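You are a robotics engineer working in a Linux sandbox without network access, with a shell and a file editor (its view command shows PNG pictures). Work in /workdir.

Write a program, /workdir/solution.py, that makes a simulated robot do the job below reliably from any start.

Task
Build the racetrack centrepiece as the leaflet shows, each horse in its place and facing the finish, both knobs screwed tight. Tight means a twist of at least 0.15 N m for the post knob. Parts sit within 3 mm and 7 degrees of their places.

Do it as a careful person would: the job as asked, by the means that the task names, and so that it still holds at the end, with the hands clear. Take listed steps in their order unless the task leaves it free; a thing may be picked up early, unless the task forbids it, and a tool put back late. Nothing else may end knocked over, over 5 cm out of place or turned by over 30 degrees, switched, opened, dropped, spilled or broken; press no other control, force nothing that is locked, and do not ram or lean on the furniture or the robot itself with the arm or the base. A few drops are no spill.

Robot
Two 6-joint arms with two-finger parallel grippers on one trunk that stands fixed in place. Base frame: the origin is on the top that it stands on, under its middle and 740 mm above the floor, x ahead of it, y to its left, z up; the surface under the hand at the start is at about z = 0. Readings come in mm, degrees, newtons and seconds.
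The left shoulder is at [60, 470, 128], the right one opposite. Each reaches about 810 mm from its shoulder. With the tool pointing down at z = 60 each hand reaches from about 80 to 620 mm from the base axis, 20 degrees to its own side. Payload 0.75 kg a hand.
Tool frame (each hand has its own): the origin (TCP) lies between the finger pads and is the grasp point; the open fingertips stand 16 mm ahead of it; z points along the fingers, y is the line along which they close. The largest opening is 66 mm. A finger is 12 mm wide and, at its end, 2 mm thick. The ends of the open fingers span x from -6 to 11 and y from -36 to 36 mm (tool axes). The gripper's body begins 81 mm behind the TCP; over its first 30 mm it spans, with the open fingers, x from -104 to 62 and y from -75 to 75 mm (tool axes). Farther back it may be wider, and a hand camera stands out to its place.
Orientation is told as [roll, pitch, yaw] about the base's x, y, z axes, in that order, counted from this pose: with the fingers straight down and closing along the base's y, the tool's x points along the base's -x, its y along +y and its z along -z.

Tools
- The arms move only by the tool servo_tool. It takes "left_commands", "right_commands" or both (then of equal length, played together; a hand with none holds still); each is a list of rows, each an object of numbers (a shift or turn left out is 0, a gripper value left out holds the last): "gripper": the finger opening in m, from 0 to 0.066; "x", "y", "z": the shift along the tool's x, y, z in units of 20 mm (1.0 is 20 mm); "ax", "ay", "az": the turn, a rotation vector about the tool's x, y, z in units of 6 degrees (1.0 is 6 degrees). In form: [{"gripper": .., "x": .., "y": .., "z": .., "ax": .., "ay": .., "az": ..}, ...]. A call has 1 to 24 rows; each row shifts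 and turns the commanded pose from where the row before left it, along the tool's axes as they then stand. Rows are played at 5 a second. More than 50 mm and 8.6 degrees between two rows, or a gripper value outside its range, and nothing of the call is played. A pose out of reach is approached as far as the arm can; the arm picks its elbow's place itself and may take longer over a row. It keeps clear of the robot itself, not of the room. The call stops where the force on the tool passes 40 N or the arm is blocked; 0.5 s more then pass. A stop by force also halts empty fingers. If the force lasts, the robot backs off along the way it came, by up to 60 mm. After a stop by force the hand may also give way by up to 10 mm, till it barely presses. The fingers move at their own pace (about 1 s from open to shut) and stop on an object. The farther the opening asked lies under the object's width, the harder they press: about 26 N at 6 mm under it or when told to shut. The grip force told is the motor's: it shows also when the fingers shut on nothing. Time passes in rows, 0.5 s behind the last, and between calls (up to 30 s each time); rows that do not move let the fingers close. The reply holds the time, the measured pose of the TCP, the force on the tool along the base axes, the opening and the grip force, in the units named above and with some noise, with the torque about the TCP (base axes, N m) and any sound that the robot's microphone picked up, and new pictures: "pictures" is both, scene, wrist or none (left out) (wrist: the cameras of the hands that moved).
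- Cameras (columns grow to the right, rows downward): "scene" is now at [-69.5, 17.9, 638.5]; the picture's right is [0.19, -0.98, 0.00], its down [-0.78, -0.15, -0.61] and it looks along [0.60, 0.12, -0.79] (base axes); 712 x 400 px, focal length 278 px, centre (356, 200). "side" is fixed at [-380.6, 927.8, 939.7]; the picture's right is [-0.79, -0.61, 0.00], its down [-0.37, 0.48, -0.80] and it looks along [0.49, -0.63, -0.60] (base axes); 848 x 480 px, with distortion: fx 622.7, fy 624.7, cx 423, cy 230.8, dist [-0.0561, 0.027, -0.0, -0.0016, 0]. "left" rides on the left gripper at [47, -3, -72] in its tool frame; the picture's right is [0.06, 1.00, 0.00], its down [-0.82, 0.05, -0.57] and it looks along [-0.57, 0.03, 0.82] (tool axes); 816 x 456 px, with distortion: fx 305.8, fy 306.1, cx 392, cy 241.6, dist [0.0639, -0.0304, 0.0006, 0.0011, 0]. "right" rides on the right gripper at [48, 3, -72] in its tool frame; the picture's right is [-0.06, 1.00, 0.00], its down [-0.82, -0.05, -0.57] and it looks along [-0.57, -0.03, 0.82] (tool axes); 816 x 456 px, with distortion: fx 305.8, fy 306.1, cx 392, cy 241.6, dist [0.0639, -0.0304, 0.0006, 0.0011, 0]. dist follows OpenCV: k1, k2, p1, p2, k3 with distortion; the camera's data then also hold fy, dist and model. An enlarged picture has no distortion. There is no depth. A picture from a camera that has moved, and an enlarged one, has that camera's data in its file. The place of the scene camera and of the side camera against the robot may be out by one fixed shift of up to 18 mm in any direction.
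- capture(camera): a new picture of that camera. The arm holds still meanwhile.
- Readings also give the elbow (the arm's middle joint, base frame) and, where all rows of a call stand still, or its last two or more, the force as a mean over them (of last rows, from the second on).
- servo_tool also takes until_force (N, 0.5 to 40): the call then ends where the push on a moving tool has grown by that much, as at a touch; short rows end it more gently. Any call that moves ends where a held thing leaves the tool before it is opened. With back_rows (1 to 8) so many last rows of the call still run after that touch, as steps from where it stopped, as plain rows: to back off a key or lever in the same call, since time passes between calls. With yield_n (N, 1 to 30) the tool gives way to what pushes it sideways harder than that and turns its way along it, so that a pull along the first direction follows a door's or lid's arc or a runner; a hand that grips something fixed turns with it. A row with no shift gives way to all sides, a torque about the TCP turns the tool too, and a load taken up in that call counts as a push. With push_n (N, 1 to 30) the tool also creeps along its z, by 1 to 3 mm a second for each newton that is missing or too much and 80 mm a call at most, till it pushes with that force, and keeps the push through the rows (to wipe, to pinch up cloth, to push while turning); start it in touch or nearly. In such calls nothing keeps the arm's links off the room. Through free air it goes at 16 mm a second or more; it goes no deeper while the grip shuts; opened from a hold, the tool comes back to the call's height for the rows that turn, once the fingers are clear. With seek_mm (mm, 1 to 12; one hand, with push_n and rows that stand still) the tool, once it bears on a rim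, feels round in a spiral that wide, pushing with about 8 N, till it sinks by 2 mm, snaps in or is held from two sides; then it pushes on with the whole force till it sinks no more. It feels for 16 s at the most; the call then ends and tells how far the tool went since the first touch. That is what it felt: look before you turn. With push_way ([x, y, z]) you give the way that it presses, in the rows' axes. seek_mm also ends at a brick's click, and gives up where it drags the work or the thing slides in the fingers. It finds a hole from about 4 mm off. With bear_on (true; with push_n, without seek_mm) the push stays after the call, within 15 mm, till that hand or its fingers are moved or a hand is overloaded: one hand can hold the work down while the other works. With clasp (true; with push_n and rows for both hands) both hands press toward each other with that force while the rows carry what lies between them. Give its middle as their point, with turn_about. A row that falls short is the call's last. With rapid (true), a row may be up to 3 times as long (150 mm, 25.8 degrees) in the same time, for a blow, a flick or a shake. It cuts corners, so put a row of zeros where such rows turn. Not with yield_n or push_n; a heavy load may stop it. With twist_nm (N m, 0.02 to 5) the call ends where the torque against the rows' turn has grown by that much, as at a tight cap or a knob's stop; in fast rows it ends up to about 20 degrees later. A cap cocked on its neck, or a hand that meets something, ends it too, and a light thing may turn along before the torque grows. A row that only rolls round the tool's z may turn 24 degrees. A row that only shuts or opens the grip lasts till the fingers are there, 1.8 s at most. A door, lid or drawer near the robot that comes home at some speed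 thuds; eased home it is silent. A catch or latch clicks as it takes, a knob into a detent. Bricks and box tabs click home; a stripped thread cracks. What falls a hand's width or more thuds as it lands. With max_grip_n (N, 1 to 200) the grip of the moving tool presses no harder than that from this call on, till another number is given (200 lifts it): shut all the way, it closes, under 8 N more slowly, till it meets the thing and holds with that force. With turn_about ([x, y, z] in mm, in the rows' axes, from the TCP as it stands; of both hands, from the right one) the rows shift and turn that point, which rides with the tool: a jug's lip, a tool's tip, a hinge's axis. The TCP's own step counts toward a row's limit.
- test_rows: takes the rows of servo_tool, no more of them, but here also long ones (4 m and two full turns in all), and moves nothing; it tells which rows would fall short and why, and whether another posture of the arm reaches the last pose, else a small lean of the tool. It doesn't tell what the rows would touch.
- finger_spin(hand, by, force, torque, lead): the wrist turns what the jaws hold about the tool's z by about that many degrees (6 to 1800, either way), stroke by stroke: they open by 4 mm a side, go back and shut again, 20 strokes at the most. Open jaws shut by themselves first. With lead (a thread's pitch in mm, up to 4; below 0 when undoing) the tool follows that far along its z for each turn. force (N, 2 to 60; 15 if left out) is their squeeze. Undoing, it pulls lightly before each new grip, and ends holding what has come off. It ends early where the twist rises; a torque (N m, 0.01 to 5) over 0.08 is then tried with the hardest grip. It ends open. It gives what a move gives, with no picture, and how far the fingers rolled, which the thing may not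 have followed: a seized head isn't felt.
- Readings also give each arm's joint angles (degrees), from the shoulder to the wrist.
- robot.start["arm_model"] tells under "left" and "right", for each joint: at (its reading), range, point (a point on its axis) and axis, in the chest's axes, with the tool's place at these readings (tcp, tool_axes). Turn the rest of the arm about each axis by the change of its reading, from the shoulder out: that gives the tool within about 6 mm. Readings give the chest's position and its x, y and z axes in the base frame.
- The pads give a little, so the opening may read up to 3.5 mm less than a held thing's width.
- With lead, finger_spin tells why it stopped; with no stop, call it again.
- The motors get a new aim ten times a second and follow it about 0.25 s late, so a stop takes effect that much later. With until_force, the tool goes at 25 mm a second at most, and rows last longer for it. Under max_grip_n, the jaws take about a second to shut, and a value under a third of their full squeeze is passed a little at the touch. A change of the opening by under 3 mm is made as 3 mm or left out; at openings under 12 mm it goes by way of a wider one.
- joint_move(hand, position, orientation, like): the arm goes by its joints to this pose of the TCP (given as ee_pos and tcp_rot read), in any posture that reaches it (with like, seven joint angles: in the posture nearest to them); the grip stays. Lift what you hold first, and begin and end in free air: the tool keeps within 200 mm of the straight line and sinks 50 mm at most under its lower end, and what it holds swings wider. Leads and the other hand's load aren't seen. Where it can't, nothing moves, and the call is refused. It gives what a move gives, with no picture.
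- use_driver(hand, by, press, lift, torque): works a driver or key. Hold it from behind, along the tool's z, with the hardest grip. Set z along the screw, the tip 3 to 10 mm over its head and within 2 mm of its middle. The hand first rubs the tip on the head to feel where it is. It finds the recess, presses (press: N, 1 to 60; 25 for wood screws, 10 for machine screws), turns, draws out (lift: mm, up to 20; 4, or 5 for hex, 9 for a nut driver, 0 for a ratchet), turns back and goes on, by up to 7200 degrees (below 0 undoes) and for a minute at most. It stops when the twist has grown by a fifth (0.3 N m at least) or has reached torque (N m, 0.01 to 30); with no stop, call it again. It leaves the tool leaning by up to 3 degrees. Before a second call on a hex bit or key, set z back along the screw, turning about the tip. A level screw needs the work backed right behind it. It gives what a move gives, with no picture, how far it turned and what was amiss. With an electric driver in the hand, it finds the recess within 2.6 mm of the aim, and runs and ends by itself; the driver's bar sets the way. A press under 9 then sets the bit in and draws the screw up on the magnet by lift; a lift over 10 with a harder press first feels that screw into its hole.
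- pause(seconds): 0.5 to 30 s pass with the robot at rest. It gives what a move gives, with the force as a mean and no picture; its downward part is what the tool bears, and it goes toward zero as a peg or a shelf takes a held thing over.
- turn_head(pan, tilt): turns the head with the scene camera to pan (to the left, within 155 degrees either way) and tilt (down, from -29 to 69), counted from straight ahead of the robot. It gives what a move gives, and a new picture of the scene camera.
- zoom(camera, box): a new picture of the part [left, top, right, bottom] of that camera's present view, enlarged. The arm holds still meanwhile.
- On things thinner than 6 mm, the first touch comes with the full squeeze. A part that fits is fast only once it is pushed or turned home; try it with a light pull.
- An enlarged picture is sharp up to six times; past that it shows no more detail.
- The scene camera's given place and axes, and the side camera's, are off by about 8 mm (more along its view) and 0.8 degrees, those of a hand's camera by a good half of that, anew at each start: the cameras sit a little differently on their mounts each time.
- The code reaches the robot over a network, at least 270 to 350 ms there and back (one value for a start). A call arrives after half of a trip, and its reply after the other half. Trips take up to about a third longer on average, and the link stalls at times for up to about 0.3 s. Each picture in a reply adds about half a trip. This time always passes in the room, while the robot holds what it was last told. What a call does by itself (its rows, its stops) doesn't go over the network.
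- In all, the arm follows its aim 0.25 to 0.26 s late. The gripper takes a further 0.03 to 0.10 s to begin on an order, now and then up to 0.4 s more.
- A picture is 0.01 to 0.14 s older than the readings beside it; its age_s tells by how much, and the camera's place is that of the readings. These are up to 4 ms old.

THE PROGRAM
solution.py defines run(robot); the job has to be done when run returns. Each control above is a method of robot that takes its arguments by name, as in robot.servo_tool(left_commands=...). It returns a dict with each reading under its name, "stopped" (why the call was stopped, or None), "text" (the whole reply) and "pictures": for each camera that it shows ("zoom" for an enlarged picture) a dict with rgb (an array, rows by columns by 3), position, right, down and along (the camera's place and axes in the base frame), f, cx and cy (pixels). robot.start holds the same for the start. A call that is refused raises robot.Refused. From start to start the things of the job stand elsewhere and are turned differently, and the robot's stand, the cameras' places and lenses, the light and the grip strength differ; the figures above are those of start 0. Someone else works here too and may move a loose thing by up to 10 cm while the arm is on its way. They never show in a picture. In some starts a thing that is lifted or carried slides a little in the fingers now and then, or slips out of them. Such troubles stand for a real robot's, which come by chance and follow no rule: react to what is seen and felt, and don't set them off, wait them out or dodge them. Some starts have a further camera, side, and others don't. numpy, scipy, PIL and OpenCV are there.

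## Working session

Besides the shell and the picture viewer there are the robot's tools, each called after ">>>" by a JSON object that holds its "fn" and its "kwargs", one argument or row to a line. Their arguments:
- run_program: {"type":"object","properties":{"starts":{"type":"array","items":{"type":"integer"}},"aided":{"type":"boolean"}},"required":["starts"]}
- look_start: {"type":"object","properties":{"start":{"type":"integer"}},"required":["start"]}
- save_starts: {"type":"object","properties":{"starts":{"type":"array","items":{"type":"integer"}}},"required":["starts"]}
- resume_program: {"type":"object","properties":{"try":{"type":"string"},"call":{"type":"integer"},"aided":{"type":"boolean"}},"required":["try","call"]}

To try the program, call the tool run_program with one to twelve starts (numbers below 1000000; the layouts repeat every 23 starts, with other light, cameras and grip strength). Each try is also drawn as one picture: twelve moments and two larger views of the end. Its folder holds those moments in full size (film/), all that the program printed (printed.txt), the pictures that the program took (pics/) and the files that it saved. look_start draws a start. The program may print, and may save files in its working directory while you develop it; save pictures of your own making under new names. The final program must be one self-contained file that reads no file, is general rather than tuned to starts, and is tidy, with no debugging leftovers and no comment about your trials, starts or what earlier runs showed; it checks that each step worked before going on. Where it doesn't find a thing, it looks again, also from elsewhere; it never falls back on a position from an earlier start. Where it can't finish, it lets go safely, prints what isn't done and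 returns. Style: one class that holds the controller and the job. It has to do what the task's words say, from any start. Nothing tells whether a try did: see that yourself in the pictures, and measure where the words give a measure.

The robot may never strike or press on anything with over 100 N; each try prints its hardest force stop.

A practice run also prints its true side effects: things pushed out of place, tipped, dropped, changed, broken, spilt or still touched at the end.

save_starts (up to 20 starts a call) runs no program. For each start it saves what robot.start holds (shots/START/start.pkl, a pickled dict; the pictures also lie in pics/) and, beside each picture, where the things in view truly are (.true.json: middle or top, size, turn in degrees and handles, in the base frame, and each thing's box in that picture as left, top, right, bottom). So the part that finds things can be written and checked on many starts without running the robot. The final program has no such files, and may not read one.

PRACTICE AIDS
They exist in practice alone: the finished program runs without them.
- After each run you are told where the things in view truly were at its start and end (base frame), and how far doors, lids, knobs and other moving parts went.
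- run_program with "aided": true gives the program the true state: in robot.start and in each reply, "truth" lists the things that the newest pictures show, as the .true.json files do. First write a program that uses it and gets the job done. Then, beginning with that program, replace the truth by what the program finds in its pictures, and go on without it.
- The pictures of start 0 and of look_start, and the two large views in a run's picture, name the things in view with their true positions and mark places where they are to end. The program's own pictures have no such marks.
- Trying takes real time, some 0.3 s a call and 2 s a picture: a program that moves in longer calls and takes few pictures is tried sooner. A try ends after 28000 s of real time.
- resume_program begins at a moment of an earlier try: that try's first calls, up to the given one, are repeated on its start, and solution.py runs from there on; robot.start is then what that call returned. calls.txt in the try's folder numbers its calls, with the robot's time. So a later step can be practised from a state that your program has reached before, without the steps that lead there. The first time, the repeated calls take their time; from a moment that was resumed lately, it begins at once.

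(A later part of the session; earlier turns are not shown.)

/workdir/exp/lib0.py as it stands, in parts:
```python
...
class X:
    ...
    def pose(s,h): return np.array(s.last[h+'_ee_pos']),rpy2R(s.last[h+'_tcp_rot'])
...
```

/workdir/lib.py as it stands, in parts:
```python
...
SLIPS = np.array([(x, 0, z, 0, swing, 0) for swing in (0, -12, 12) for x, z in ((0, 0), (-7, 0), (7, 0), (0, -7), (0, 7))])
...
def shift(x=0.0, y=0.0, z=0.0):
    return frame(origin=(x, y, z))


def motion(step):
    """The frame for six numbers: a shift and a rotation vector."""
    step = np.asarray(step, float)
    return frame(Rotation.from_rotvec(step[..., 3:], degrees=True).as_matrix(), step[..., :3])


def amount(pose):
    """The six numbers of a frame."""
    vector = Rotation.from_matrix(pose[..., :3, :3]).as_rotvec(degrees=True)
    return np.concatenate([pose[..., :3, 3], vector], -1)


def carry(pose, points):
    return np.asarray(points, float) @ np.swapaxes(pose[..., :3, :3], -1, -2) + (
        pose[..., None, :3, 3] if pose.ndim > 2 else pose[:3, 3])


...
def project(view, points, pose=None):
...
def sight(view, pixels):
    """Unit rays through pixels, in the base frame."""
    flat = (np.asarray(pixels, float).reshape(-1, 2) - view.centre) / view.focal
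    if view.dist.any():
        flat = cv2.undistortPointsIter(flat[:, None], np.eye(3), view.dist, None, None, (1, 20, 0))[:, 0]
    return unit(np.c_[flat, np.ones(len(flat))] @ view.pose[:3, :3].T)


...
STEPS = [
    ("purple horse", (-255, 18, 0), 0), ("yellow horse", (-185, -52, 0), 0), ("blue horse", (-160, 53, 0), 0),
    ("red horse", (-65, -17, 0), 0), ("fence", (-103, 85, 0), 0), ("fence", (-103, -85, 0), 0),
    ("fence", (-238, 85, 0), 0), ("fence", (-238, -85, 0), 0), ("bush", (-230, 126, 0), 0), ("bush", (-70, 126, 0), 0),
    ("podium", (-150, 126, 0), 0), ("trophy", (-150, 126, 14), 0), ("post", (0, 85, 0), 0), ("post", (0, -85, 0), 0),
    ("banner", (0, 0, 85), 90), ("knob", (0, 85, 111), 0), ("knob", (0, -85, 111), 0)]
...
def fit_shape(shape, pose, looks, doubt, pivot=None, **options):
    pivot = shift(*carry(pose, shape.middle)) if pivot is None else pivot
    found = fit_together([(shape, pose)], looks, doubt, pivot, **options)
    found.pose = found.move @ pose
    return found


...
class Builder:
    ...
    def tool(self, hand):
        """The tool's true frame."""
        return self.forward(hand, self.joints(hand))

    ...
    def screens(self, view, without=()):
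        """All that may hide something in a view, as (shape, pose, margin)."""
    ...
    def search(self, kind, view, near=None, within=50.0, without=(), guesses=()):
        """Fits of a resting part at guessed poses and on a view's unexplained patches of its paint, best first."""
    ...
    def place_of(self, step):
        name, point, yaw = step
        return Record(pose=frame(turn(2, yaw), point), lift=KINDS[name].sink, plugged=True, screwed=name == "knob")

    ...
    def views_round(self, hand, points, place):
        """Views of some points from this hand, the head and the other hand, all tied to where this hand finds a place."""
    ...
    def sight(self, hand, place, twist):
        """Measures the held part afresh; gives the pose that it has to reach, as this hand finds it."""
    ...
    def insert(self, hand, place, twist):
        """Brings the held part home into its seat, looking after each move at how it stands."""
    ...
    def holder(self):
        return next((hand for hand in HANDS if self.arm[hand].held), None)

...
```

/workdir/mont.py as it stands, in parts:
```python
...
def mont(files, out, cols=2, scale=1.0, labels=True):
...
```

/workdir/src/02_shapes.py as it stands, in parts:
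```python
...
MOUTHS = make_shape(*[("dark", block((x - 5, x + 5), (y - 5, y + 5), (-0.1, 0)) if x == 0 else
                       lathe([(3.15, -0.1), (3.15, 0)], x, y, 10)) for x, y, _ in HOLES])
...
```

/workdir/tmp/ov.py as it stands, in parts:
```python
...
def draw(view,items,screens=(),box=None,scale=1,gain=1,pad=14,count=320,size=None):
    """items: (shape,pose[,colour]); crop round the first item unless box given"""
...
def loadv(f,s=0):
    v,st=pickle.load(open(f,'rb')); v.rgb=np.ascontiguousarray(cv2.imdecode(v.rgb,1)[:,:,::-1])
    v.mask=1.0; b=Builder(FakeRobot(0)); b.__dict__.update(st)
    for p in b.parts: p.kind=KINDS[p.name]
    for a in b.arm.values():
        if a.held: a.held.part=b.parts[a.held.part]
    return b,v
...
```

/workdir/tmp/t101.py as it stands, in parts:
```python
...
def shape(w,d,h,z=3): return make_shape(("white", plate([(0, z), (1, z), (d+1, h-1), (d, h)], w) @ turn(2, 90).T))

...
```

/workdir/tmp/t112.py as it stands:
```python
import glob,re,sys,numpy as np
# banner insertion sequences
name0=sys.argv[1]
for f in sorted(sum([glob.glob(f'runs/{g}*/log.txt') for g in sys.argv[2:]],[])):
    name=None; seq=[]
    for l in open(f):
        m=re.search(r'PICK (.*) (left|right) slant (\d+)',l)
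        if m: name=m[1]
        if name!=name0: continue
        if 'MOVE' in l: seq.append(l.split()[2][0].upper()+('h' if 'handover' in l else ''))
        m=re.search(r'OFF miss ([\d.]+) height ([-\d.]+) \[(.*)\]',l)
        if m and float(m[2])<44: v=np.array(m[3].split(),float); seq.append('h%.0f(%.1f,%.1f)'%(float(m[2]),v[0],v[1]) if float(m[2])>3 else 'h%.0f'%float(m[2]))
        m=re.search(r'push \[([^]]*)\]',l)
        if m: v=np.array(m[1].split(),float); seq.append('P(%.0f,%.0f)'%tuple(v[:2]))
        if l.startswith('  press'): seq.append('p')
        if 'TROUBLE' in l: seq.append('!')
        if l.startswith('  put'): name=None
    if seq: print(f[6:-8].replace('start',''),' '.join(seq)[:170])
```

```bash
cd /workdir && sed -i 's/\[:170\]/[:520]/' tmp/t112.py && python3 tmp/t112.py banner 036; python3 tmp/t112.py post 036; cat > tmp/t120.py <<'EOF'
import glob,re,sys,numpy as np
# big slips in sight(): name, call, scores
for f in sorted(sum([glob.glob(f'runs/{g}*/log.txt') for g in sys.argv[1:]],[])):
    name=None; pend=[]; prev=None
    for l in open(f):
        m=re.search(r'PICK (.*) (left|right) slant (\d+)',l)
        if m: name=m[1]; sl=m[3]; pend=[]
        if 'MOVE' in l: pend=[]; prev='move'
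        if l.startswith('  dip'): prev='dip'
        if l.startswith('  pu') or l.startswith('  press'): prev='push'
        m=re.match(r'  held ([\d.]+) (\[.*\]) \[(.*)\]',l)
        if m: pend.append((float(m[1]),m[2],np.array(m[3].split(),float)))
        m=re.search(r'\[(\d+)\] OFF',l)
        if m and pend:
            if np.linalg.norm(pend[0][2])>5 and prev=='move': print(f[5:-8],m[1],name,sl,pend[0][0],pend[0][1],pend[0][2].round(0))
            pend=[]
EOF
python3 tmp/t120.py 033 034 035 036
```

```text
36_1014 R h26(0.5,0.1) h30(0.1,-0.4) h32(0.4,1.1) h33(0.5,2.2) h32(0.3,0.5) ! R h41(-0.6,0.7) h41(1.2,0.7) h32(-0.1,0.4) h33(0.3,1.8) h27(0.9,0.1) ! R h32(-0.3,0.6) h32(0.3,0.6) h25(0.4,-1.3) h20(0.7,0.4) P(0,0) h0
36_1017 R h30(-0.8,-0.8) h26(0.4,0.1) h23(-0.6,-0.8) P(1,0) h-0
36_1020 R h32(-0.1,0.5) h26(-0.2,-0.1) h23(-0.8,0.3) P(0,1) h0
36_1024 R h31(-0.4,0.2) h27(-0.9,0.9) h24(-0.5,-0.6) P(1,2) h0
36_1025 R h31(-0.7,0.9) h22(0.6,-0.1) P(1,1) h0
36_1027 R h32(-0.5,-0.7) h22(-0.4,-0.4) P(1,0) h0
36_1028 R h29(0.9,0.3) h27(0.6,-0.5) h27(1.0,0.2) h24(0.9,-0.3) P(1,1) h0
36_1029 R h30(-0.8,0.2) h21(0.2,-0.7) P(1,-0) h0
36_1031 R h30(0.5,-0.4) h21(0.7,-0.0) P(1,0) h0
36_1032 R h30(0.3,0.1) h20(0.8,-0.3) P(0,1) h0
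36_1033 R h30(-0.2,0.8) h22(0.7,-0.6) P(2,1) h1
36_1047 R h29(1.1,-0.6) h20(0.1,-0.5) P(0,0) h0
36_1014 L h25(2.0,-3.3) h5(0.4,0.3) P(0,0) h-0 L h27(-3.4,-0.6) h6(0.3,0.4) P(-0,-1) h-2
36_1017 L h24(-0.7,1.0) h8(-0.0,-0.4) P(-0,-1) h0 R h25(-0.2,-0.1) h5(0.2,0.3) P(-0,-0) h-0 L h24(-1.0,0.4) h5(0.4,-0.3) P(0,-1) h-0
36_1020 L h27(-0.3,-0.1) h10(1.3,-0.9) h6(0.0,-0.2) P(0,-1) h-0 L h26(-2.8,-1.8) h3(0.3,0.0) P(-0,-0) h0
36_1024 L h25(1.5,-2.6) h4(-0.4,0.2) P(-1,-1) h0 Lh R h24(-1.0,-0.5) h5(-0.2,0.3) P(-0,0) h-7
36_1025 L h21(3.0,1.3) h11(-2.5,0.8) h10(-0.2,-0.1) h11(-0.3,-0.3) h11(-0.8,-2.4) h11(-0.6,-0.5) h10(-0.4,-0.3) h10(-0.1,-0.0) h10(-0.3,0.4) h11(-1.1,-2.1) h10(-0.1,0.8) h11(-1.3,-0.7) h10(0.2,0.2) ! L h19(1.7,1.3) h10(0.3,0.5) h11(-0.6,-0.4) h11(-0.9,0.1) h10(-0.1,0.0) h10(-0.1,0.0) h11(-1.7,-1.3) h6(0.5,0.7) P(-1,-1) h0 R h24(-0.1,0.5) h6(-0.1,0.0) P(-0,-0) h1 p h2 p h1 L h22(-0.3,1.4) h7(-0.5,0.6) P(0,-2) h0
36_1027 L h26(0.7,0.2) h3 P(-0,-0) h0 L h24(0.3,-4.2) h11(-0.6,1.3) h2 P(-1,-1) h-2
36_1028 L h24(2.0,1.8) h10(0.3,-0.5) h11(1.5,-0.6) h5(-0.2,-0.2) P(0,-1) h-0 L h21(-0.9,-2.4) h3(0.9,-1.5) P(-1,2) h4(0.3,1.0) p h-0
36_1029 L h24(-1.1,-0.5) h1 R h26(-0.6,1.6) h4(0.3,0.5) P(-0,-0) h-7 L h27(-0.7,1.7) h5(-0.6,-0.4) P(0,0) h-0
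36_1031 L h24(2.6,-0.6) h2 P(-0,-1) h-1 R h24(0.2,-1.3) h5(-0.2,-0.5) P(-0,-1) h-0 L h20(0.1,0.4) h10(-0.7,1.0) h9(0.1,0.2) h10(-0.1,-0.2) h7(0.5,0.3) P(-0,-1) h-0
36_1032 L h24(-2.7,1.3) h5(-0.2,0.1) P(0,-1) h0 L h21(-0.4,-2.6) h7(0.6,0.1) P(-0,-0) h0
36_1033 L h23(1.3,2.5) h5(0.3,-0.3) P(-0,-4) h0 L h25(-1.6,-1.3) h6(0.3,-0.1) P(0,-0) h-7
36_1047 L h26(2.0,-0.7) h3 P(1,-1) h-1 Lh R h23(3.7,-0.7) h8(0.8,-0.2) P(-0,0) h0
035_start1012 945 banner 4 0.7 [(174, 0.44), (111, 0.54), (226, 0.96)] [ 0.  0. -6. -0.  0.  1.]
035_start1013 200 fence 15 0.7 [(54, 0.81), (80, 0.69), (70, 0.69)] [ 6. -0. -4. -1. -2.  0.]
035_start1013 258 fence 0 0.68 [(70, 0.9), (82, 0.63), (71, 0.63)] [-5.  0. -1. -2.  4.  0.]
035_start1013 317 bush 0 0.71 [(102, 0.71), (71, 0.81), (93, 0.65)] [-2. -0.  2. -1. 13. -0.]
035_start1013 441 podium 8 0.72 [(124, 0.73), (42, 0.78), (112, 0.72)] [ 1. -0.  5.  1. -0. -0.]
035_start1015 213 fence 8 0.73 [(73, 0.84), (95, 0.68), (75, 0.75)] [ 3. -0. -6. -2.  4. -0.]
035_start1015 241 fence 0 0.65 [(68, 0.71), (52, 0.59), (81, 0.62)] [ 3.  0. -5. -2.  3. -0.]
035_start1018 54 purple horse 15 0.71 [(58, 0.75), (31, 0.78), (40, 0.65)] [ 1.  0.  5.  0.  3. -0.]
035_start1018 360 podium 15 0.8 [(136, 0.8), (97, 0.81)] [ 1. -0. -1.  0.  5. -0.]
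035_start1018 495 post 0 0.8 [(174, 0.81), (94, 0.85), (111, 0.77)] [ -0.  -0. -10.  -0.   3.   0.]
035_start1019 228 fence 0 0.7 [(75, 0.77), (89, 0.69), (77, 0.71)] [ 6.  0. -3. -2. -1.  0.]
035_start1021 178 fence 15 0.72 [(55, 0.79), (79, 0.62), (71, 0.83)] [ 7. -1. -5. -1. -2.  1.]
035_start1021 367 bush 8 0.65 [(110, 0.61), (70, 0.71), (106, 0.7)] [-3. -0.  5.  1.  4.  0.]
035_start1021 536 banner 14 0.69 [(170, 0.57), (115, 0.47), (224, 0.89)] [ 4.  1. -8. -2. -0.  0.]
035_start1021 577 banner 14 0.61 [(142, 0.53), (118, 0.43), (222, 0.76)] [-4.  0. -3. -0. -3.  0.]
035_start1022 255 fence 0 0.72 [(70, 0.89), (98, 0.72), (78, 0.65)] [ 2. -0. -5. -1.  4.  0.]
035_start1022 384 bush 37 0.71 [(81, 0.71), (102, 0.75), (115, 0.71)] [ -1.  -0.   2.  -0. -10.   0.]
035_start1022 497 trophy 30 0.65 [(78, 0.47), (88, 0.68), (136, 0.75)] [ 5. -0. -7.  0. -1.  0.]
035_start1023 198 fence 0 0.65 [(80, 0.81), (47, 0.62), (80, 0.53)] [-5.  0.  0. -0.  4. -1.]
035_start1023 439 bush 23 0.69 [(108, 0.65), (77, 0.77), (118, 0.71)] [-1.  0.  5.  1.  3. -0.]
035_start1026 108 blue horse 30 0.73 [(54, 0.72), (47, 0.83), (45, 0.68)] [ 2.  1. -8.  2. -6. -0.]
035_start1026 169 fence 15 0.71 [(66, 0.55), (83, 0.78), (62, 0.81)] [ 3.  0. -6. -3. -1.  1.]
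035_start1026 331 bush 8 0.64 [(115, 0.68), (80, 0.58), (108, 0.68)] [-2.  0.  4.  0.  4. -0.]
035_start1030 215 fence 4 0.71 [(59, 0.72), (94, 0.69), (60, 0.78)] [ 0.  1. -3. -5.  2.  0.]
035_start1030 245 fence 4 0.63 [(79, 0.77), (60, 0.68), (80, 0.47)] [ 1.  0. -2. -4.  2. -0.]
035_start1034 198 fence 15 0.68 [(63, 0.69), (50, 0.59), (75, 0.81)] [ 7.  0. -3. -1. -2.  0.]
035_start1034 451 post 0 0.75 [(164, 0.81), (98, 0.77), (109, 0.67)] [ 1. -0. -9.  0.  1. -1.]
036_start1014 168 fence 30 0.74 [(74, 0.84), (42, 0.65), (62, 0.76)] [ 0.  1. -7. -1.  2. -0.]
036_start1014 294 fence 15 0.68 [(62, 0.86), (53, 0.6), (76, 0.63)] [ 8.  0. -4. -3. -2.  0.]
036_start1014 524 banner 0 0.67 [(165, 0.44), (112, 0.4), (239, 0.95)] [-0.  1. -5. -1.  0.  1.]
036_start1017 231 fence 0 0.68 [(79, 0.81), (98, 0.71), (77, 0.61)] [ 2. -0. -6. -2.  4.  0.]
036_start1017 260 fence 15 0.67 [(71, 0.68), (59, 0.71), (76, 0.61)] [ 7. -0. -4. -2. -2.  1.]
036_start1017 288 bush 15 0.69 [(107, 0.76), (54, 0.7), (109, 0.69)] [-2. -0.  4. -0.  5. -0.]
036_start1017 347 podium 30 0.7 [(121, 0.88), (67, 0.4)] [ 2.  0. -1.  1. 15.  0.]
036_start1017 361 podium 30 0.83 [(119, 0.88), (55, 0.72), (83, 0.84)] [ -2.   0.   0.  -2. -15.  -0.]
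036_start1017 391 podium 30 0.7 [(121, 0.87), (77, 0.43)] [ 2.  0. -0. -0. 14.  0.]
036_start1017 404 podium 30 0.77 [(117, 0.74), (72, 0.81)] [ -3.  -0.   1.   0. -13.   0.]
036_start1017 434 podium 30 0.71 [(136, 0.84), (68, 0.46)] [ 2.  0. -1.  0. 14. -0.]
036_start1017 447 podium 30 0.87 [(129, 0.93), (99, 0.88), (69, 0.76)] [ -2.  -0.   1.   1. -12.  -0.]
036_start1017 507 podium 30 0.66 [(122, 0.88), (76, 0.34)] [ 1. -0.  0.  1. 10.  0.]
036_start1017 520 podium 30 0.84 [(122, 0.85), (37, 0.96), (69, 0.81)] [-1. -0. -0.  0. -8. -0.]
036_start1017 962 knob 0 0.65 [(87, 0.26), (55, 0.84), (96, 0.91)] [-6.  0. -1. -0.  0. -0.]
036_start1020 478 post 15 0.67 [(177, 0.54), (69, 0.92), (158, 0.8)] [-1. -0. -8. -0. -2.  0.]
036_start1024 299 fence 15 0.65 [(78, 0.87), (55, 0.56), (89, 0.55)] [ 6.  0. -3. -2. -1.  0.]
036_start1025 272 fence 15 0.71 [(62, 0.76), (54, 0.72), (65, 0.69)] [-7. -0.  2. -1. -1.  0.]
036_start1028 196 fence 4 0.69 [(66, 0.84), (50, 0.7), (80, 0.58)] [ 7.  1. -3. -2. -1.  0.]
036_start1028 434 post 45 0.65 [(172, 0.3), (135, 0.79), (169, 0.84)] [ 2.  2. -4.  1. -1.  0.]
036_start1029 202 fence 8 0.65 [(64, 0.82), (110, 0.58), (86, 0.59)] [ 6. -0. -3.  1. -2. -0.]
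036_start1029 632 knob 0 0.61 [(90, 0.29), (55, 0.67), (97, 0.9)] [-7. -1. -1. -1.  1.  0.]
036_start1031 81 yellow horse 0 0.66 [(58, 0.71), (8, 0.8), (39, 0.57)] [ 0. -0. 10. -0.  2.  0.]
036_start1031 299 bush 30 0.65 [(94, 0.85), (69, 0.53), (99, 0.57)] [-0.  0. -0. -3. -5. -1.]
036_start1032 173 fence 30 0.75 [(70, 0.8), (69, 0.7), (71, 0.73)] [ 0.  0. -8. -1.  3.  1.]
036_start1032 262 fence 15 0.63 [(60, 0.87), (60, 0.63), (85, 0.53)] [ 6.  0. -3. -0. -2.  0.]
036_start1033 311 bush 8 0.67 [(111, 0.67), (67, 0.71), (108, 0.69)] [-2. -0.  3. -0.  4. -0.]
```

```bash
cd /workdir && awk '/PICK post/{p=1} /  put/{if(p){print; exit}} p' runs/036_start1025/log.txt | grep -vE "stands|settle" | cut -c1-170 | head -120
```

```text
[415] PICK post left slant 45 width 16 skew 0 cost 7.8 at [281.5  389.31  18.01] t 634.5
  look post 0.89 0.92 [-1.58 -1.41 -0.38  0.    0.   -0.66]
  grip 15.0 of 16
  held 0.81 [(159, 0.8)] [-0.52  0.22 -0.29  0.61 -0.17 -0.15]
[423] MOVE left cost 6.0 [  0. -85.   0.] t 652.6
  board 0.77 [-0.02  0.01  0.    0.    0.    0.  ]
  error 0.88 [(50, 0.89), (16, 0.87)] [ 1.55 -0.42  0.04 -0.04 -0.1   0.07]
  error 0.74 [(74, 0.88), (19, 0.56), (81, 0.6)] [ 0.24 -0.12  0.35 -0.01  0.01  0.05]
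  error 0.78 [(130, 0.75), (42, 0.84), (117, 0.74), (11, 0.81)] [ 1.56 -0.5   1.72  0.02 -0.12 -0.27]
  held 0.78 [(157, 0.72), (92, 0.81), (200, 0.81)] [ 1.15  0.44 -1.04 -1.89  0.36 -1.99]
  [430] OFF miss 3.49 height 20.74 [ 2.96  1.3  20.68  0.09 -0.48  2.6 ]
  dip [-0.43 -1.9  10.79] [0.3, -1.3, 5.2]
  error 0.87 [(36, 0.83), (13, 0.96)] [ 1.6  -0.22 -0.17  0.   -0.06  0.07]
  error 0.79 [(75, 0.91), (76, 0.62)] [ 0.12 -0.26  0.25  0.    0.01 -0.  ]
  error 0.69 [(112, 0.77), (6, 0.31), (117, 0.72), (20, 0.1)] [ 1.59 -0.15  2.1   0.07 -0.08 -0.22]
  held 0.76 [(158, 0.77), (111, 0.77), (180, 0.76)] [-0.12 -0.13  0.06  0.47 -0.26  0.53]
  [436] OFF miss 2.76 height 11.14 [-2.45  0.78 11.04  0.19  0.77 -0.83]
  draw 4.0 2.9
  dip [ 0.99 -2.36 10.2 ] [-0.4, 0.0, 5.7]
  error 0.89 [(37, 0.89), (14, 0.89)] [ 1.83 -0.21 -0.2  -0.   -0.04  0.06]
  error 0.77 [(75, 0.91), (14, 0.77), (77, 0.61)] [ 0.11 -0.28  0.25  0.    0.01 -0.  ]
  error 0.79 [(107, 0.79), (7, 0.92), (117, 0.73), (30, 0.89)] [ 1.39 -0.33  2.    0.04 -0.05 -0.31]
  held 0.76 [(153, 0.76), (108, 0.78), (195, 0.76)] [ 0.05  0.05 -0.13 -0.12  1.94 -0.76]
  [445] OFF miss 0.13 height 10.45 [-0.21 -0.11 10.3   0.42 -1.22  0.9 ]
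  draw 4.8 3.8
  dip [ 0.64 -1.19 10.64] [-0.2, 1.1, 4.8]
  error 0.90 [(36, 0.88), (12, 0.96)] [ 1.87 -0.07 -0.07 -0.   -0.07  0.06]
  error 0.79 [(75, 0.91), (15, 0.74), (69, 0.63)] [ 0.09 -0.32  0.2   0.01  0.01 -0.02]
  error 0.76 [(108, 0.77), (8, 0.89), (117, 0.74), (29, 0.71)] [ 1.38 -0.53  1.67  0.01 -0.04 -0.41]
  held 0.72 [(153, 0.71), (113, 0.79), (200, 0.7)] [-0.07  0.05  0.1   0.03  1.09 -0.29]
  [454] OFF miss 0.35 height 10.57 [-0.32 -0.28 10.49  0.18 -0.62  0.38]
  draw 4.6 2.7
  dip [ 2.44 -0.6  10.89] [0.6, 0.1, 4.8]
  error 0.93 [(31, 0.93), (14, 0.95)] [ 1.92 -0.04 -0.33  0.01 -0.03  0.06]
  error 0.76 [(76, 0.87), (19, 0.61), (65, 0.63)] [ 0.24 -0.15  0.31 -0.03  0.01  0.06]
  error 0.78 [(113, 0.82), (16, 0.52), (117, 0.73), (18, 0.89)] [ 1.41 -0.47  1.79  0.   -0.04 -0.34]
  held 0.76 [(151, 0.81), (109, 0.79), (198, 0.72)] [ 0.1  -0.06 -0.16 -0.24 -0.06 -0.01]
  [463] OFF miss 2.72 height 11.25 [-0.76 -2.42 11.19 -0.57  0.45  0.53]
  draw 3.9 2.4
  dip [ 0.87 -1.37 10.86] [-0.2, 0.1, 5.4]
  error 0.89 [(30, 0.86), (12, 0.95)] [ 1.89 -0.09 -0.26  0.   -0.05  0.08]
  error 0.75 [(75, 0.91), (16, 0.5), (67, 0.58)] [ 0.14 -0.3   0.27  0.01  0.01 -0.02]
  error 0.80 [(105, 0.82), (8, 0.94), (117, 0.74), (29, 0.88)] [ 1.32 -0.35  1.85  0.04 -0.03 -0.37]
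  held 0.73 [(152, 0.77), (114, 0.79), (200, 0.69)] [-0.09  0.01  0.09  0.2   0.86 -0.17]
  [472] OFF miss 0.73 height 10.86 [-0.6  -0.52 10.8   0.14 -0.47  0.26]
  draw 4.3 2.0
  dip [ 0.23 -0.97 10.61] [-0.7, 1.4, 4.5]
  error 0.87 [(29, 0.83), (14, 0.94)] [ 1.74 -0.19 -0.34  0.01 -0.03  0.06]
  error 0.78 [(73, 0.91), (15, 0.77), (62, 0.6)] [ 0.06 -0.34  0.16 -0.01  0.01 -0.02]
  error 0.70 [(104, 0.78), (7, 0.96), (117, 0.71), (27, 0.22)] [ 1.49 -0.25  2.15  0.07 -0.09 -0.22]
  held 0.76 [(152, 0.76), (111, 0.82), (178, 0.72)] [ 0.11 -0.02  0.38  1.    0.63  0.8 ]
  [481] OFF miss 0.56 height 10.40 [-0.42 -0.26 10.36 -0.17 -0.36 -1.21]
  draw 4.7 1.5
  dip [ 0.43 -1.29 10.03] [0.7, -2.3, 7.8]
  error 0.86 [(18, 0.84), (14, 0.92)] [ 1.85 -0.09 -0.27  0.02 -0.01  0.08]
  error 0.78 [(69, 0.9), (12, 0.87), (64, 0.6)] [ 0.16 -0.33  0.24  0.01  0.01 -0.03]
  error 0.75 [(101, 0.74), (7, 0.85), (117, 0.73), (30, 0.75)] [ 1.25 -0.51  1.6   0.02 -0.03 -0.41]
  held 0.75 [(150, 0.72), (111, 0.8), (198, 0.75)] [-0.18  0.12 -0.23 -0.55  1.17 -0.79]
  [487] OFF miss 0.19 height 10.32 [-0.09 -0.03 10.25  0.31 -0.58  1.25]
  draw 4.8 4.1
  dip [-0.4  -1.72 10.36] [0.3, 0.9, 4.3]
  error 0.84 [(17, 0.77), (11, 0.96)] [ 1.84 -0.29 -0.31  0.02 -0.04  0.03]
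  error 0.79 [(69, 0.9), (12, 0.91), (59, 0.58)] [ 0.23 -0.32  0.22 -0.02  0.01 -0.  ]
  error 0.71 [(107, 0.76), (117, 0.72), (16, 0.18)] [ 1.49 -0.22  2.03  0.06 -0.08 -0.24]
  held 0.74 [(149, 0.76), (112, 0.79), (178, 0.7)] [ 0.2  -0.11 -0.02  0.44  0.9   0.6 ]
  [496] OFF miss 0.49 height 10.32 [-0.34  0.39 10.25 -0.28 -0.56 -0.7 ]
  draw 4.8 3.3
  dip [ 2.19 -1.2  10.79] [1.1, -1.1, 5.2]
  error 0.92 [(14, 0.91), (11, 0.97)] [ 1.93 -0.16 -0.34  0.03  0.    0.06]
  error 0.75 [(72, 0.86), (18, 0.58), (59, 0.6)] [ 0.35 -0.21  0.35 -0.02  0.01  0.03]
  error 0.76 [(103, 0.8), (15, 0.47), (117, 0.71), (25, 0.96)] [ 1.33 -0.52  1.9   0.03 -0.06 -0.34]
  held 0.75 [(148, 0.76), (112, 0.81), (201, 0.71)] [-0.06  0.12 -0.31 -1.09  0.28 -0.76]
  [502] OFF miss 2.62 height 11.09 [-1.07 -2.14 11.06 -0.42  0.23  1.19]
  draw 4.0 1.8
  dip [-0.49 -0.81 10.39] [-0.7, 1.7, 5.5]
  error 0.84 [(16, 0.74), (10, 0.96)] [ 2.05 -0.29 -0.3   0.02 -0.01  0.04]
  error 0.75 [(70, 0.88), (14, 0.45), (55, 0.61)] [ 0.23 -0.28  0.28 -0.01  0.01  0.01]
  error 0.68 [(106, 0.75), (7, 0.44), (117, 0.72), (21, 0.18)] [ 1.47 -0.31  1.96  0.05 -0.07 -0.27]
  held 0.73 [(149, 0.79), (114, 0.78), (177, 0.66)] [-0.07 -0.12  0.33  0.79  0.73  0.51]
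  [509] OFF miss 0.96 height 10.25 [-0.09  0.85 10.2  -0.02 -0.4  -0.85]
  draw 4.9 3.2
  dip [ 0.86 -1.56 10.79] [-1.0, 0.6, 5.1]
  error 0.92 [(13, 0.87), (10, 0.97)] [ 2.04 -0.18 -0.4   0.03 -0.02  0.04]
  error 0.73 [(69, 0.86), (16, 0.51), (57, 0.58)] [ 0.35 -0.26  0.38  0.    0.01  0.  ]
  error 0.75 [(96, 0.78), (8, 0.89), (116, 0.71), (23, 0.74)] [ 1.17 -0.63  1.71  0.02 -0.01 -0.45]
  held 0.74 [(149, 0.76), (114, 0.79), (201, 0.69)] [-0.08  0.1  -0.34 -0.44  0.21 -0.41]
  [518] OFF miss 1.59 height 11.18 [-1.3  -0.72 11.15 -0.17  0.21  0.8 ]
  draw 3.9 2.6
  dip [-0.26  0.49 10.23] [-0.5, 2.1, 4.7]
  error 0.87 [(15, 0.76), (13, 0.97)] [ 2.08 -0.21 -0.4   0.03 -0.02  0.05]
  error 0.79 [(70, 0.88), (12, 0.91), (51, 0.59)] [ 0.3  -0.35  0.29 -0.01  0.01 -0.02]
  error 0.69 [(101, 0.76), (8, 0.63), (117, 0.73), (22, 0.11)] [ 1.44 -0.35  1.83  0.05 -0.07 -0.31]
  held 0.74 [(148, 0.81), (115, 0.79), (178, 0.65)] [ 0.07 -0.1   0.34  0.48 -0.11  0.47]
  [524] OFF miss 0.36 height 10.01 [ 0.22  0.24  9.97 -0.01  0.33 -0.62]
  draw 14.4 11.5
[525] TROUBLE the post does not go in
  board 0.77 [0.17 0.14 0.   0.   0.   0.03]
[531] MOVE left cost 7.8 [  0. -85.   0.] t 784.0
  board 0.77 [ 0. -0.  0.  0.  0. -0.]
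  error 0.84 [(28, 0.83)] [ 1.6   0.25 -0.18  0.01 -0.04  0.06]
  error 0.75 [(73, 0.86), (22, 0.61), (55, 0.6)] [ 0.2  -0.09  0.32 -0.03  0.02  0.06]
  error 0.76 [(132, 0.75), (42, 0.67), (117, 0.76), (11, 0.83)] [ 1.81 -0.25  1.94  0.05 -0.08 -0.2 ]
  held 0.74 [(147, 0.75), (113, 0.78), (179, 0.7)] [1.71 0.04 0.84 0.04 0.34 0.42]
  [537] OFF miss 2.21 height 18.79 [ 1.66  1.33 18.71 -0.39 -0.62 -0.34]
  dip [0.32 0.03 9.81] [-0.6, 3.0, 5.0]
  error 0.88 [(12, 0.88), (13, 0.9)] [ 2.1   0.01 -0.35  0.04 -0.    0.04]
  error 0.77 [(70, 0.88), (14, 0.86), (55, 0.58)] [ 0.07 -0.24  0.23 -0.01  0.01  0.  ]
  error 0.70 [(104, 0.7), (8, 0.78), (116, 0.73), (24, 0.4)] [ 0.95 -0.47  1.48 -0.01 -0.08 -0.42]
  held 0.73 [(147, 0.63), (114, 0.76), (200, 0.79)] [-0.16  0.4   0.39 -0.4   0.4  -1.07]
  [542] OFF miss 0.80 height 9.93 [ 0.31  0.46  9.9   0.57 -0.29  1.17]
  draw 5.1 2.3
  dip [ 0.19 -1.33 10.6 ] [0.4, -0.4, 5.2]
  error 0.90 [(12, 0.85), (10, 0.96)] [ 1.96 -0.11 -0.37  0.02 -0.01  0.04]
  error 0.77 [(70, 0.9), (17, 0.67), (53, 0.58)] [ 0.05 -0.37  0.21  0.02  0.01 -0.07]
  error 0.71 [(103, 0.78), (7, 0.91), (117, 0.73), (23, 0.13)] [ 0.99 -0.4   1.93  0.02 -0.14 -0.28]
  held 0.73 [(145, 0.76), (115, 0.79), (201, 0.67)] [-0.03 -0.35 -0.   -0.41  0.63  0.24]
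  [548] OFF miss 0.74 height 10.65 [-0.56 -0.37 10.64 -0.32 -0.07  0.48]
  draw 4.4 1.7
  dip [-0.02 -1.17 10.96] [-0.4, 2.6, 4.9]
  error 0.87 [(12, 0.79), (10, 0.95)] [ 1.88 -0.05 -0.3   0.01 -0.01  0.05]
```

```bash
cd /workdir && cat > tmp/t121.py <<'EOF'
import sys,glob; sys.path.insert(0,'tmp')
from ov import *
ims=[]
for a in sys.argv[1:]:
    run,n=a.split(':')
    for k in (int(n)-2,int(n)-1,int(n)):
        f=glob.glob(f'runs/{run}/v/{k:04d}_*.pkl')[0]
        b,v=loadv(f); H,W=v.rgb.shape[:2]
        h=b.holder(); a_=b.arm[h]; pose=b.tool(h)@a_.held.in_hand
        feet=carry(pose,a_.held.part.kind.feet).mean(0)
        c=project(v,feet[None])[0]; r=v.focal[0]*24/norm(feet-v.pose[:3,3])
        box=np.r_[np.clip(c-r,0,(W-8,H-8)),np.clip(c+r,8,(W,H))].astype(int)
        ims.append(draw(v,[(MOUTHS,b.board)],b.screens(v),box=box,size=(400,400),count=200))
mont(ims,'tmp/a.png',3)
EOF
rm -f tmp/a.png; python3 tmp/t121.py 036_start1025:445 036_start1025:487 036_start1025:524; grep -n "post" src/02_shapes.py | cut -c1-220; grep -n "def settle_on" -A22 src/*.py | cut -c1-200
```

```text
191:KINDS["post"] = make_kind(
236:    ("podium", (-150, 126, 0), 0), ("trophy", (-150, 126, 14), 0), ("post", (0, 85, 0), 0), ("post", (0, -85, 0), 0),
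239:SLOTS = {"fence": [(30, y) for y in (-78, -28, 22, 72)], "post": [(-70, -53), (-70, 27)]}
src/60_move.py:26:    def settle_on(self, hand, tool, spots, tolerance, tries):
src/60_move.py-27-        """Nudges the hand until spots in its frame stand, seen from above, where a tool frame has them."""
src/60_move.py-28-        for attempt in range(tries + 1):
src/60_move.py-29-            gap = carry(self.tool(hand), spots) - carry(tool, spots)
src/60_move.py-30-            miss, height = norm(gap[:, :2], axis=1).max(), gap[:, 2].mean()
src/60_move.py-31-            print("  settle", gap.mean(0), "%.2f" % miss)  #D
src/60_move.py-32-            if attempt == tries or (miss < tolerance and abs(height) < 2.5):
src/60_move.py-33-                return
src/60_move.py-34-            self.nudge(hand, tool)
src/60_move.py-35-
src/60_move.py-36-    def close_on(self, hand, part, tool, width):
src/60_move.py-37-        """Runs the open fingers in to a tool frame on a part and shuts them."""
src/60_move.py-38-        opening = self.opening(hand)
src/60_move.py-39-        above = tool @ shift(z=-0.55 * APPROACH)
src/60_move.py-40-        path = np.r_[self.line(hand, self.tool(hand), above), self.line(hand, above, tool)]
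src/60_move.py-41-        self.swing(hand, *path, speed=14, spin=4, rest=1)
src/60_move.py-42-        if (inv(tool) @ self.tool(hand))[2, 3] < -5:
src/60_move.py-43-            self.back_off(hand)
src/60_move.py-44-            self.failed.append((hand, tool))
src/60_move.py-45-            raise Trouble(f"the fingers landed on the {part.name}", lost=part)
src/60_move.py-46-        self.settle_on(hand, tool, [(0, 0, 12)], 1.6, 2)
src/60_move.py-47-        slack = amount(inv(self.tool(hand)) @ tool) * (1, 0, 1, 0, 1, 0)
src/60_move.py-48-        self.grip(hand, 0)
```

View /workdir/tmp/a.png

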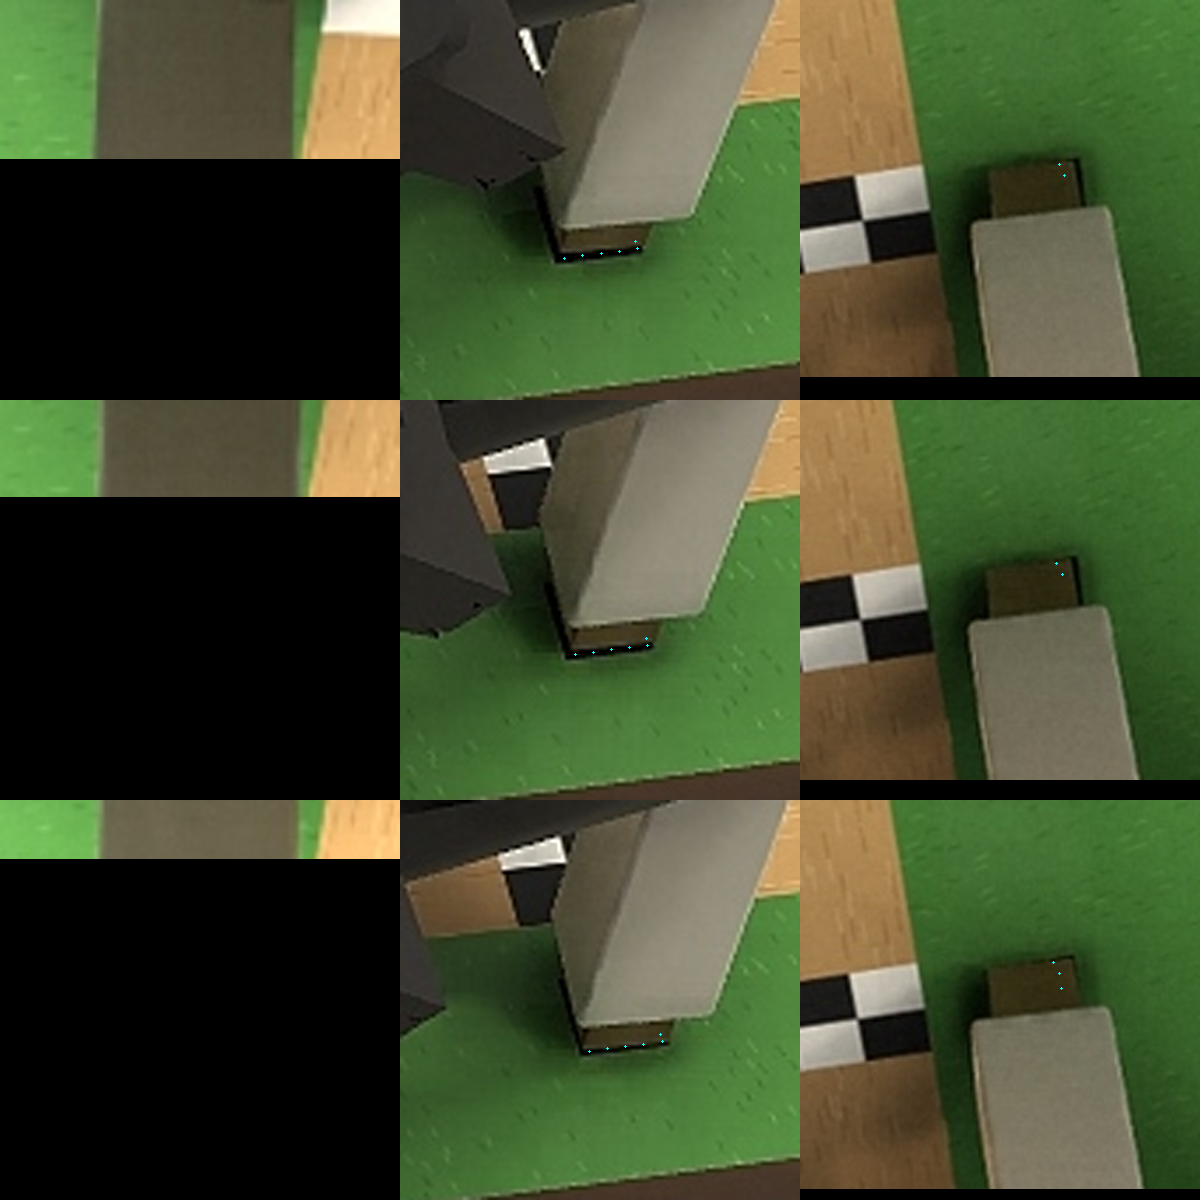

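```bash
cd /workdir && cat > tmp/t122.py <<'EOF'
import sys,glob,io,contextlib; sys.path.insert(0,'tmp')
from ov import *
np.set_printoptions(precision=2,suppress=True,linewidth=200)
def sight(run,n):
    vs=[]
    for k in (n-2,n-1,n):
        b,v=loadv(glob.glob(f'runs/{run}/v/{k:04d}_*.pkl')[0]); vs.append(v)
    h=b.holder(); held=b.arm[h].held; part=held.part
    pose=b.tool(h)@held.in_hand
    loc=(inv(b.board)@pose)[:3,3]
    steps=[s for s in STEPS if s[0]==part.name or s[0]=='post']
    st=min(steps,key=lambda s:norm(np.array(s[1][:2])-loc[:2])+(s[0]!=part.name)); place=b.place_of(st)
    q=list(vs); b.wrist_view=lambda *a,**k:q.pop(0); b.zoom=lambda *a,**k:q.pop(0)
    part.pose=pose
    with contextlib.redirect_stdout(io.StringIO()): views,error=b.views_round(h,None,place)
    part.pose=None
    return b,h,views,error,place
if __name__=='__main__':
  for a in sys.argv[1:]:
    run,n=a.split(':'); b,h,views,error,place=sight(run,int(n))
    held,tool=b.arm[h].held,b.tool(h)
    looks=[(v,b.screens(v,[held.part])) for v in views]
    shape,pivot=held.part.kind.shape,tool@shift(z=10); p0=tool@held.in_hand
    print(a,held.part.name)
    rows=[]
    for s,p in zip(SLIPS,pivot@motion(SLIPS)@inv(pivot)@p0):
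        f=fit_shape(shape,p,looks,(3,1,3,2,4,1),pivot,passes=4)
        rows.append((f.score-np.abs(s)@(0.0015,0,0.0015,0,0.003,0),s,f))
    for k in [0]+list(np.argsort([-r[0] for r in rows])[:2]):
        _,s,f=rows[k]; print('  ',s,'%.2f'%f.score,f.scores,amount(inv(pivot)@f.pose@inv(p0)@pivot).round(1))
EOF
python3 tmp/t122.py 036_start1017:{347,361,391,404,434,447,507,520,962} 035_start1013:317 035_start1022:384 036_start1029:632
```

```text
036_start1017:347 podium
   [0 0 0 0 0 0] 0.62 [(120, 0.88), (85, 0.3)] [ 0.4 -0.2  0.6  0.9  5.6 -0. ]
   [ 7  0  0  0 12  0] 0.72 [(122, 0.87), (66, 0.42)] [ 2.2  0.1 -0.8  0.5 15.8  0.1]
   [ 0  0  0  0 12  0] 0.69 [(121, 0.86), (67, 0.4)] [ 2.1  0.1 -0.8  0.4 15.3  0. ]
036_start1017:361 podium
   [0 0 0 0 0 0] 0.78 [(120, 0.85), (57, 0.64), (84, 0.78)] [ -2.2   0.2   0.3  -0.8 -14.1  -0.4]
   [ 0  0 -7  0  0  0] 0.83 [(120, 0.87), (55, 0.71), (83, 0.85)] [ -2.4   0.2   0.2  -1.4 -14.9  -0.2]
   [  0   0   0   0 -12   0] 0.84 [(119, 0.88), (56, 0.73), (84, 0.89)] [ -2.5   0.3   0.2  -1.9 -16.2  -0. ]
036_start1017:391 podium
   [0 0 0 0 0 0] 0.56 [(119, 0.84), (96, 0.29)] [0.8 0.  0.1 0.2 7.2 0. ]
   [ 0  0  0  0 12  0] 0.68 [(121, 0.83), (71, 0.44)] [ 2.2  0.1 -0.9  0.2 15.4  0. ]
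   [7 0 0 0 0 0] 0.65 [(123, 0.49), (55, 0.85)] [ 3.3 -0.1 -2.8  0.2  1.5  0.1]
036_start1017:404 podium
   [0 0 0 0 0 0] 0.69 [(127, 0.87), (58, 0.41)] [ 0.2  0.  -0.2 -1.   2.7 -0. ]
   [0 0 7 0 0 0] 0.77 [(117, 0.74), (72, 0.81)] [ -2.5  -0.2   1.4   0.3 -13.    0.1]
   [  0   0   0   0 -12   0] 0.78 [(118, 0.74), (73, 0.82)] [ -2.5  -0.2   1.3   0.2 -13.5   0. ]
036_start1017:434 podium
   [0 0 0 0 0 0] 0.65 [(129, 0.85), (87, 0.42)] [ 0.2  0.1 -0.2 -0.1  1.8 -0.1]
   [ 0  0  0  0 12  0] 0.72 [(137, 0.83), (74, 0.51)] [ 1.9  0.  -1.1  0.9 14.7  0.1]
   [ 0  0 -7  0 12  0] 0.72 [(138, 0.82), (72, 0.51)] [ 1.9  0.1 -1.2  0.3 15.1 -0. ]
036_start1017:447 podium
   [0 0 0 0 0 0] 0.85 [(129, 0.92), (99, 0.87), (69, 0.74)] [ -2.1  -0.2   1.2   0.8 -11.5  -0.1]
   [0 0 0 0 0 0] 0.85 [(129, 0.92), (99, 0.87), (69, 0.74)] [ -2.1  -0.2   1.2   0.8 -11.5  -0.1]
   [-7  0  0  0  0  0] 0.85 [(129, 0.92), (99, 0.86), (69, 0.75)] [ -2.2  -0.2   1.2   0.7 -11.6  -0.1]
036_start1017:507 podium
   [0 0 0 0 0 0] 0.68 [(121, 0.85), (78, 0.43)] [ 1.1 -0.   0.6 -0.3  9.2  0. ]
   [0 0 0 0 0 0] 0.68 [(121, 0.85), (78, 0.43)] [ 1.1 -0.   0.6 -0.3  9.2  0. ]
   [7 0 0 0 0 0] 0.69 [(121, 0.85), (75, 0.42)] [ 1.3 -0.   0.4 -0.3  9.5  0. ]
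036_start1017:520 podium
   [0 0 0 0 0 0] 0.83 [(121, 0.84), (37, 0.96), (69, 0.8)] [-1.3 -0.  -0.   0.1 -7.8 -0.2]
   [0 0 0 0 0 0] 0.83 [(121, 0.84), (37, 0.96), (69, 0.8)] [-1.3 -0.  -0.   0.1 -7.8 -0.2]
   [-7  0  0  0  0  0] 0.84 [(122, 0.84), (37, 0.96), (68, 0.81)] [-1.4  0.  -0.   0.1 -8.  -0.2]
036_start1017:962 knob
   [0 0 0 0 0 0] 0.58 [(81, 0.7), (49, 0.17), (82, 0.73)] [-0.2  0.3  0.1 -2.9  0.5 -0. ]
   [-7  0  0  0  0  0] 0.66 [(88, 0.29), (55, 0.84), (96, 0.9)] [-6.4  0.5 -1.5 -0.3  0.1 -0.1]
   [-7  0  0  0 12  0] 0.67 [(85, 0.29), (53, 0.84), (102, 0.92)] [-6.5  0.5 -1.5 -0.1  1.7 -0. ]
035_start1013:317 bush
   [0 0 0 0 0 0] 0.70 [(101, 0.7), (71, 0.81), (93, 0.64)] [-1.7 -0.3  2.5 -1.  12.7  0. ]
   [0 0 0 0 0 0] 0.70 [(101, 0.7), (71, 0.81), (93, 0.64)] [-1.7 -0.3  2.5 -1.  12.7  0. ]
   [7 0 0 0 0 0] 0.70 [(102, 0.7), (71, 0.81), (93, 0.63)] [-1.6 -0.3  2.4 -0.9 12.5 -0. ]
035_start1022:384 bush
   [0 0 0 0 0 0] 0.70 [(82, 0.72), (102, 0.73), (116, 0.7)] [-1.2 -0.1  2.1  0.  -9.7  0.1]
   [0 0 0 0 0 0] 0.70 [(82, 0.72), (102, 0.73), (116, 0.7)] [-1.2 -0.1  2.1  0.  -9.7  0.1]
   [0 0 7 0 0 0] 0.71 [(81, 0.72), (102, 0.75), (115, 0.71)] [-1.1 -0.1  2.1 -0.  -9.9  0.1]
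036_start1029:632 knob
   [0 0 0 0 0 0] 0.57 [(86, 0.57), (46, 0.26), (77, 0.78)] [-0.4 -1.1  0.3  2.7  0.9 -0. ]
   [-7  0  0  0  0  0] 0.61 [(89, 0.3), (55, 0.66), (96, 0.91)] [-7.1 -0.7 -1.2 -0.4  0.5  0.1]
   [7 0 0 0 0 0] 0.60 [(90, 0.51), (40, 0.34), (73, 0.86)] [ 1.2 -1.9  0.9  0.9 -2.4 -0.2]
```

```bash
cd /workdir && cat > tmp/t123.py <<'EOF'
import glob,re,sys,numpy as np
N=0
for f in sorted(sum([glob.glob(f'runs/{g}*/log.txt') for g in sys.argv[1:]],[])):
    name=None; pend=[]; prev=None
    for l in open(f):
        m=re.search(r'PICK (.*) (left|right) slant (\d+)',l)
        if m: name=m[1]; sl=m[3]; pend=[]
        if 'MOVE' in l: pend=[]; prev='move'
        if l.startswith('  dip'): prev='dip'
        if l.startswith('  pu') or l.startswith('  press'): prev='push'
        m=re.match(r'  held ([\d.]+) (\[.*\]) \[(.*)\]',l)
        if m: pend.append((float(m[1]),eval(m[2]),np.array(m[3].split(),float)))
        m=re.search(r'\[(\d+)\] OFF miss ([\d.]+) height ([-\d.]+)',l)
        if m and pend:
            p=max(pend,key=lambda p:p[0]); N+=1
            far=[s for n,s in p[1][1:]]
            if not far or max(far)<0.58: print(f[5:-8],m[1],name,sl,prev,p[0],p[1],pend[0][2].round(0),m[2],m[3])
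            pend=[]
print(N)
EOF
python3 tmp/t123.py 035 036; grep -m3 "held" runs/034_start66/log.txt
```

```text
035_start1013 287 fence 15 move 0.63 [(66, 0.85), (60, 0.57), (79, 0.54)] [ 2. -0. -2.  1.  0. -0.] 3.23 24.15
035_start1015 375 bush 30 dip 0.58 [(97, 0.72), (113, 0.48)] [-1.  0.  1.  0.  3.  0.] 0.90 7.34
035_start1019 368 bush 15 push 0.67 [(85, 0.78), (58, 0.54)] [-1. -2.  0. -0. 10. -0.] 4.76 -0.19
035_start1019 418 bush 8 push 0.48 [(99, 0.75), (76, 0.1)] [-3.  2. -0.  1.  4.  0.] 2.54 -1.07
035_start1019 445 podium 15 dip 0.74 [(123, 0.85), (78, 0.57)] [-0. -0.  0.  0. -2.  0.] 1.00 4.68
035_start1030 287 fence 4 dip 0.61 [(65, 0.91), (125, 0.57), (73, 0.49)] [ 0. -0. -1.  5.  1.  0.] 1.53 11.86
036_start1014 244 fence 0 push 0.55 [(59, 0.79), (61, 0.55), (42, 0.18)] [ 0.  0. -4.  0.  1.  0.] 3.79 3.87
036_start1014 406 podium 15 dip 0.64 [(123, 0.83), (9, 0.04), (66, 0.38)] [-2. -0.  1.  0.  4. -0.] 0.33 2.55
036_start1017 347 podium 30 move 0.72 [(122, 0.89), (65, 0.39)] [ 2.  0. -1.  1. 15.  0.] 5.43 19.87
036_start1017 391 podium 30 move 0.7 [(121, 0.87), (77, 0.43)] [ 2.  0. -0. -0. 14.  0.] 5.51 22.05
036_start1017 434 podium 30 move 0.72 [(137, 0.86), (70, 0.45)] [ 2.  0. -1.  0. 14. -0.] 3.19 23.74
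036_start1017 507 podium 30 move 0.68 [(122, 0.88), (73, 0.35)] [ 1. -0.  0.  1. 10.  0.] 3.04 24.05
036_start1020 402 podium 15 push 0.67 [(128, 0.83), (57, 0.33)] [ 1. -0. -3. -0.  0.  0.] 3.38 3.16
036_start1024 299 fence 15 move 0.65 [(78, 0.87), (55, 0.56), (89, 0.55)] [ 6.  0. -3. -2. -1.  0.] 6.50 25.29
036_start1031 299 bush 30 move 0.65 [(94, 0.85), (69, 0.53), (99, 0.57)] [-0.  0. -0. -3. -5. -1.] 0.91 22.53
036_start1033 291 bush 0 push 0.7 [(106, 0.76), (69, 0.55)] [-1.  0. -1. -0.  1. -0.] 2.17 0.75
036_start1047 270 fence 15 move 0.58 [(61, 0.72), (58, 0.52), (84, 0.53)] [ 1.  0. -0. -0. -1. -0.] 0.91 23.14
036_start1047 276 fence 15 dip 0.61 [(59, 0.82), (53, 0.57), (64, 0.5)] [ 0. -0. -1.  1.  2. -0.] 0.71 7.89
1473
  held 0.74 [(48, 0.75)] [ 0.8   0.04 -0.4   0.03  0.82  0.07] [0.46 0.5  1.34 0.88 1.77 0.78]
  held 0.68 [(45, 0.59), (39, 0.82), (39, 0.63)] [ 0.74  0.1  -1.79  0.   -0.7  -0.26] [0.27 0.15 0.27 0.37 0.48 0.4 ]
  held 0.68 [(47, 0.58), (36, 0.84), (41, 0.63)] [ 0.19 -0.04 -0.04 -0.42  0.55  0.28] [0.27 0.15 0.27 0.37 0.48 0.4 ]
```

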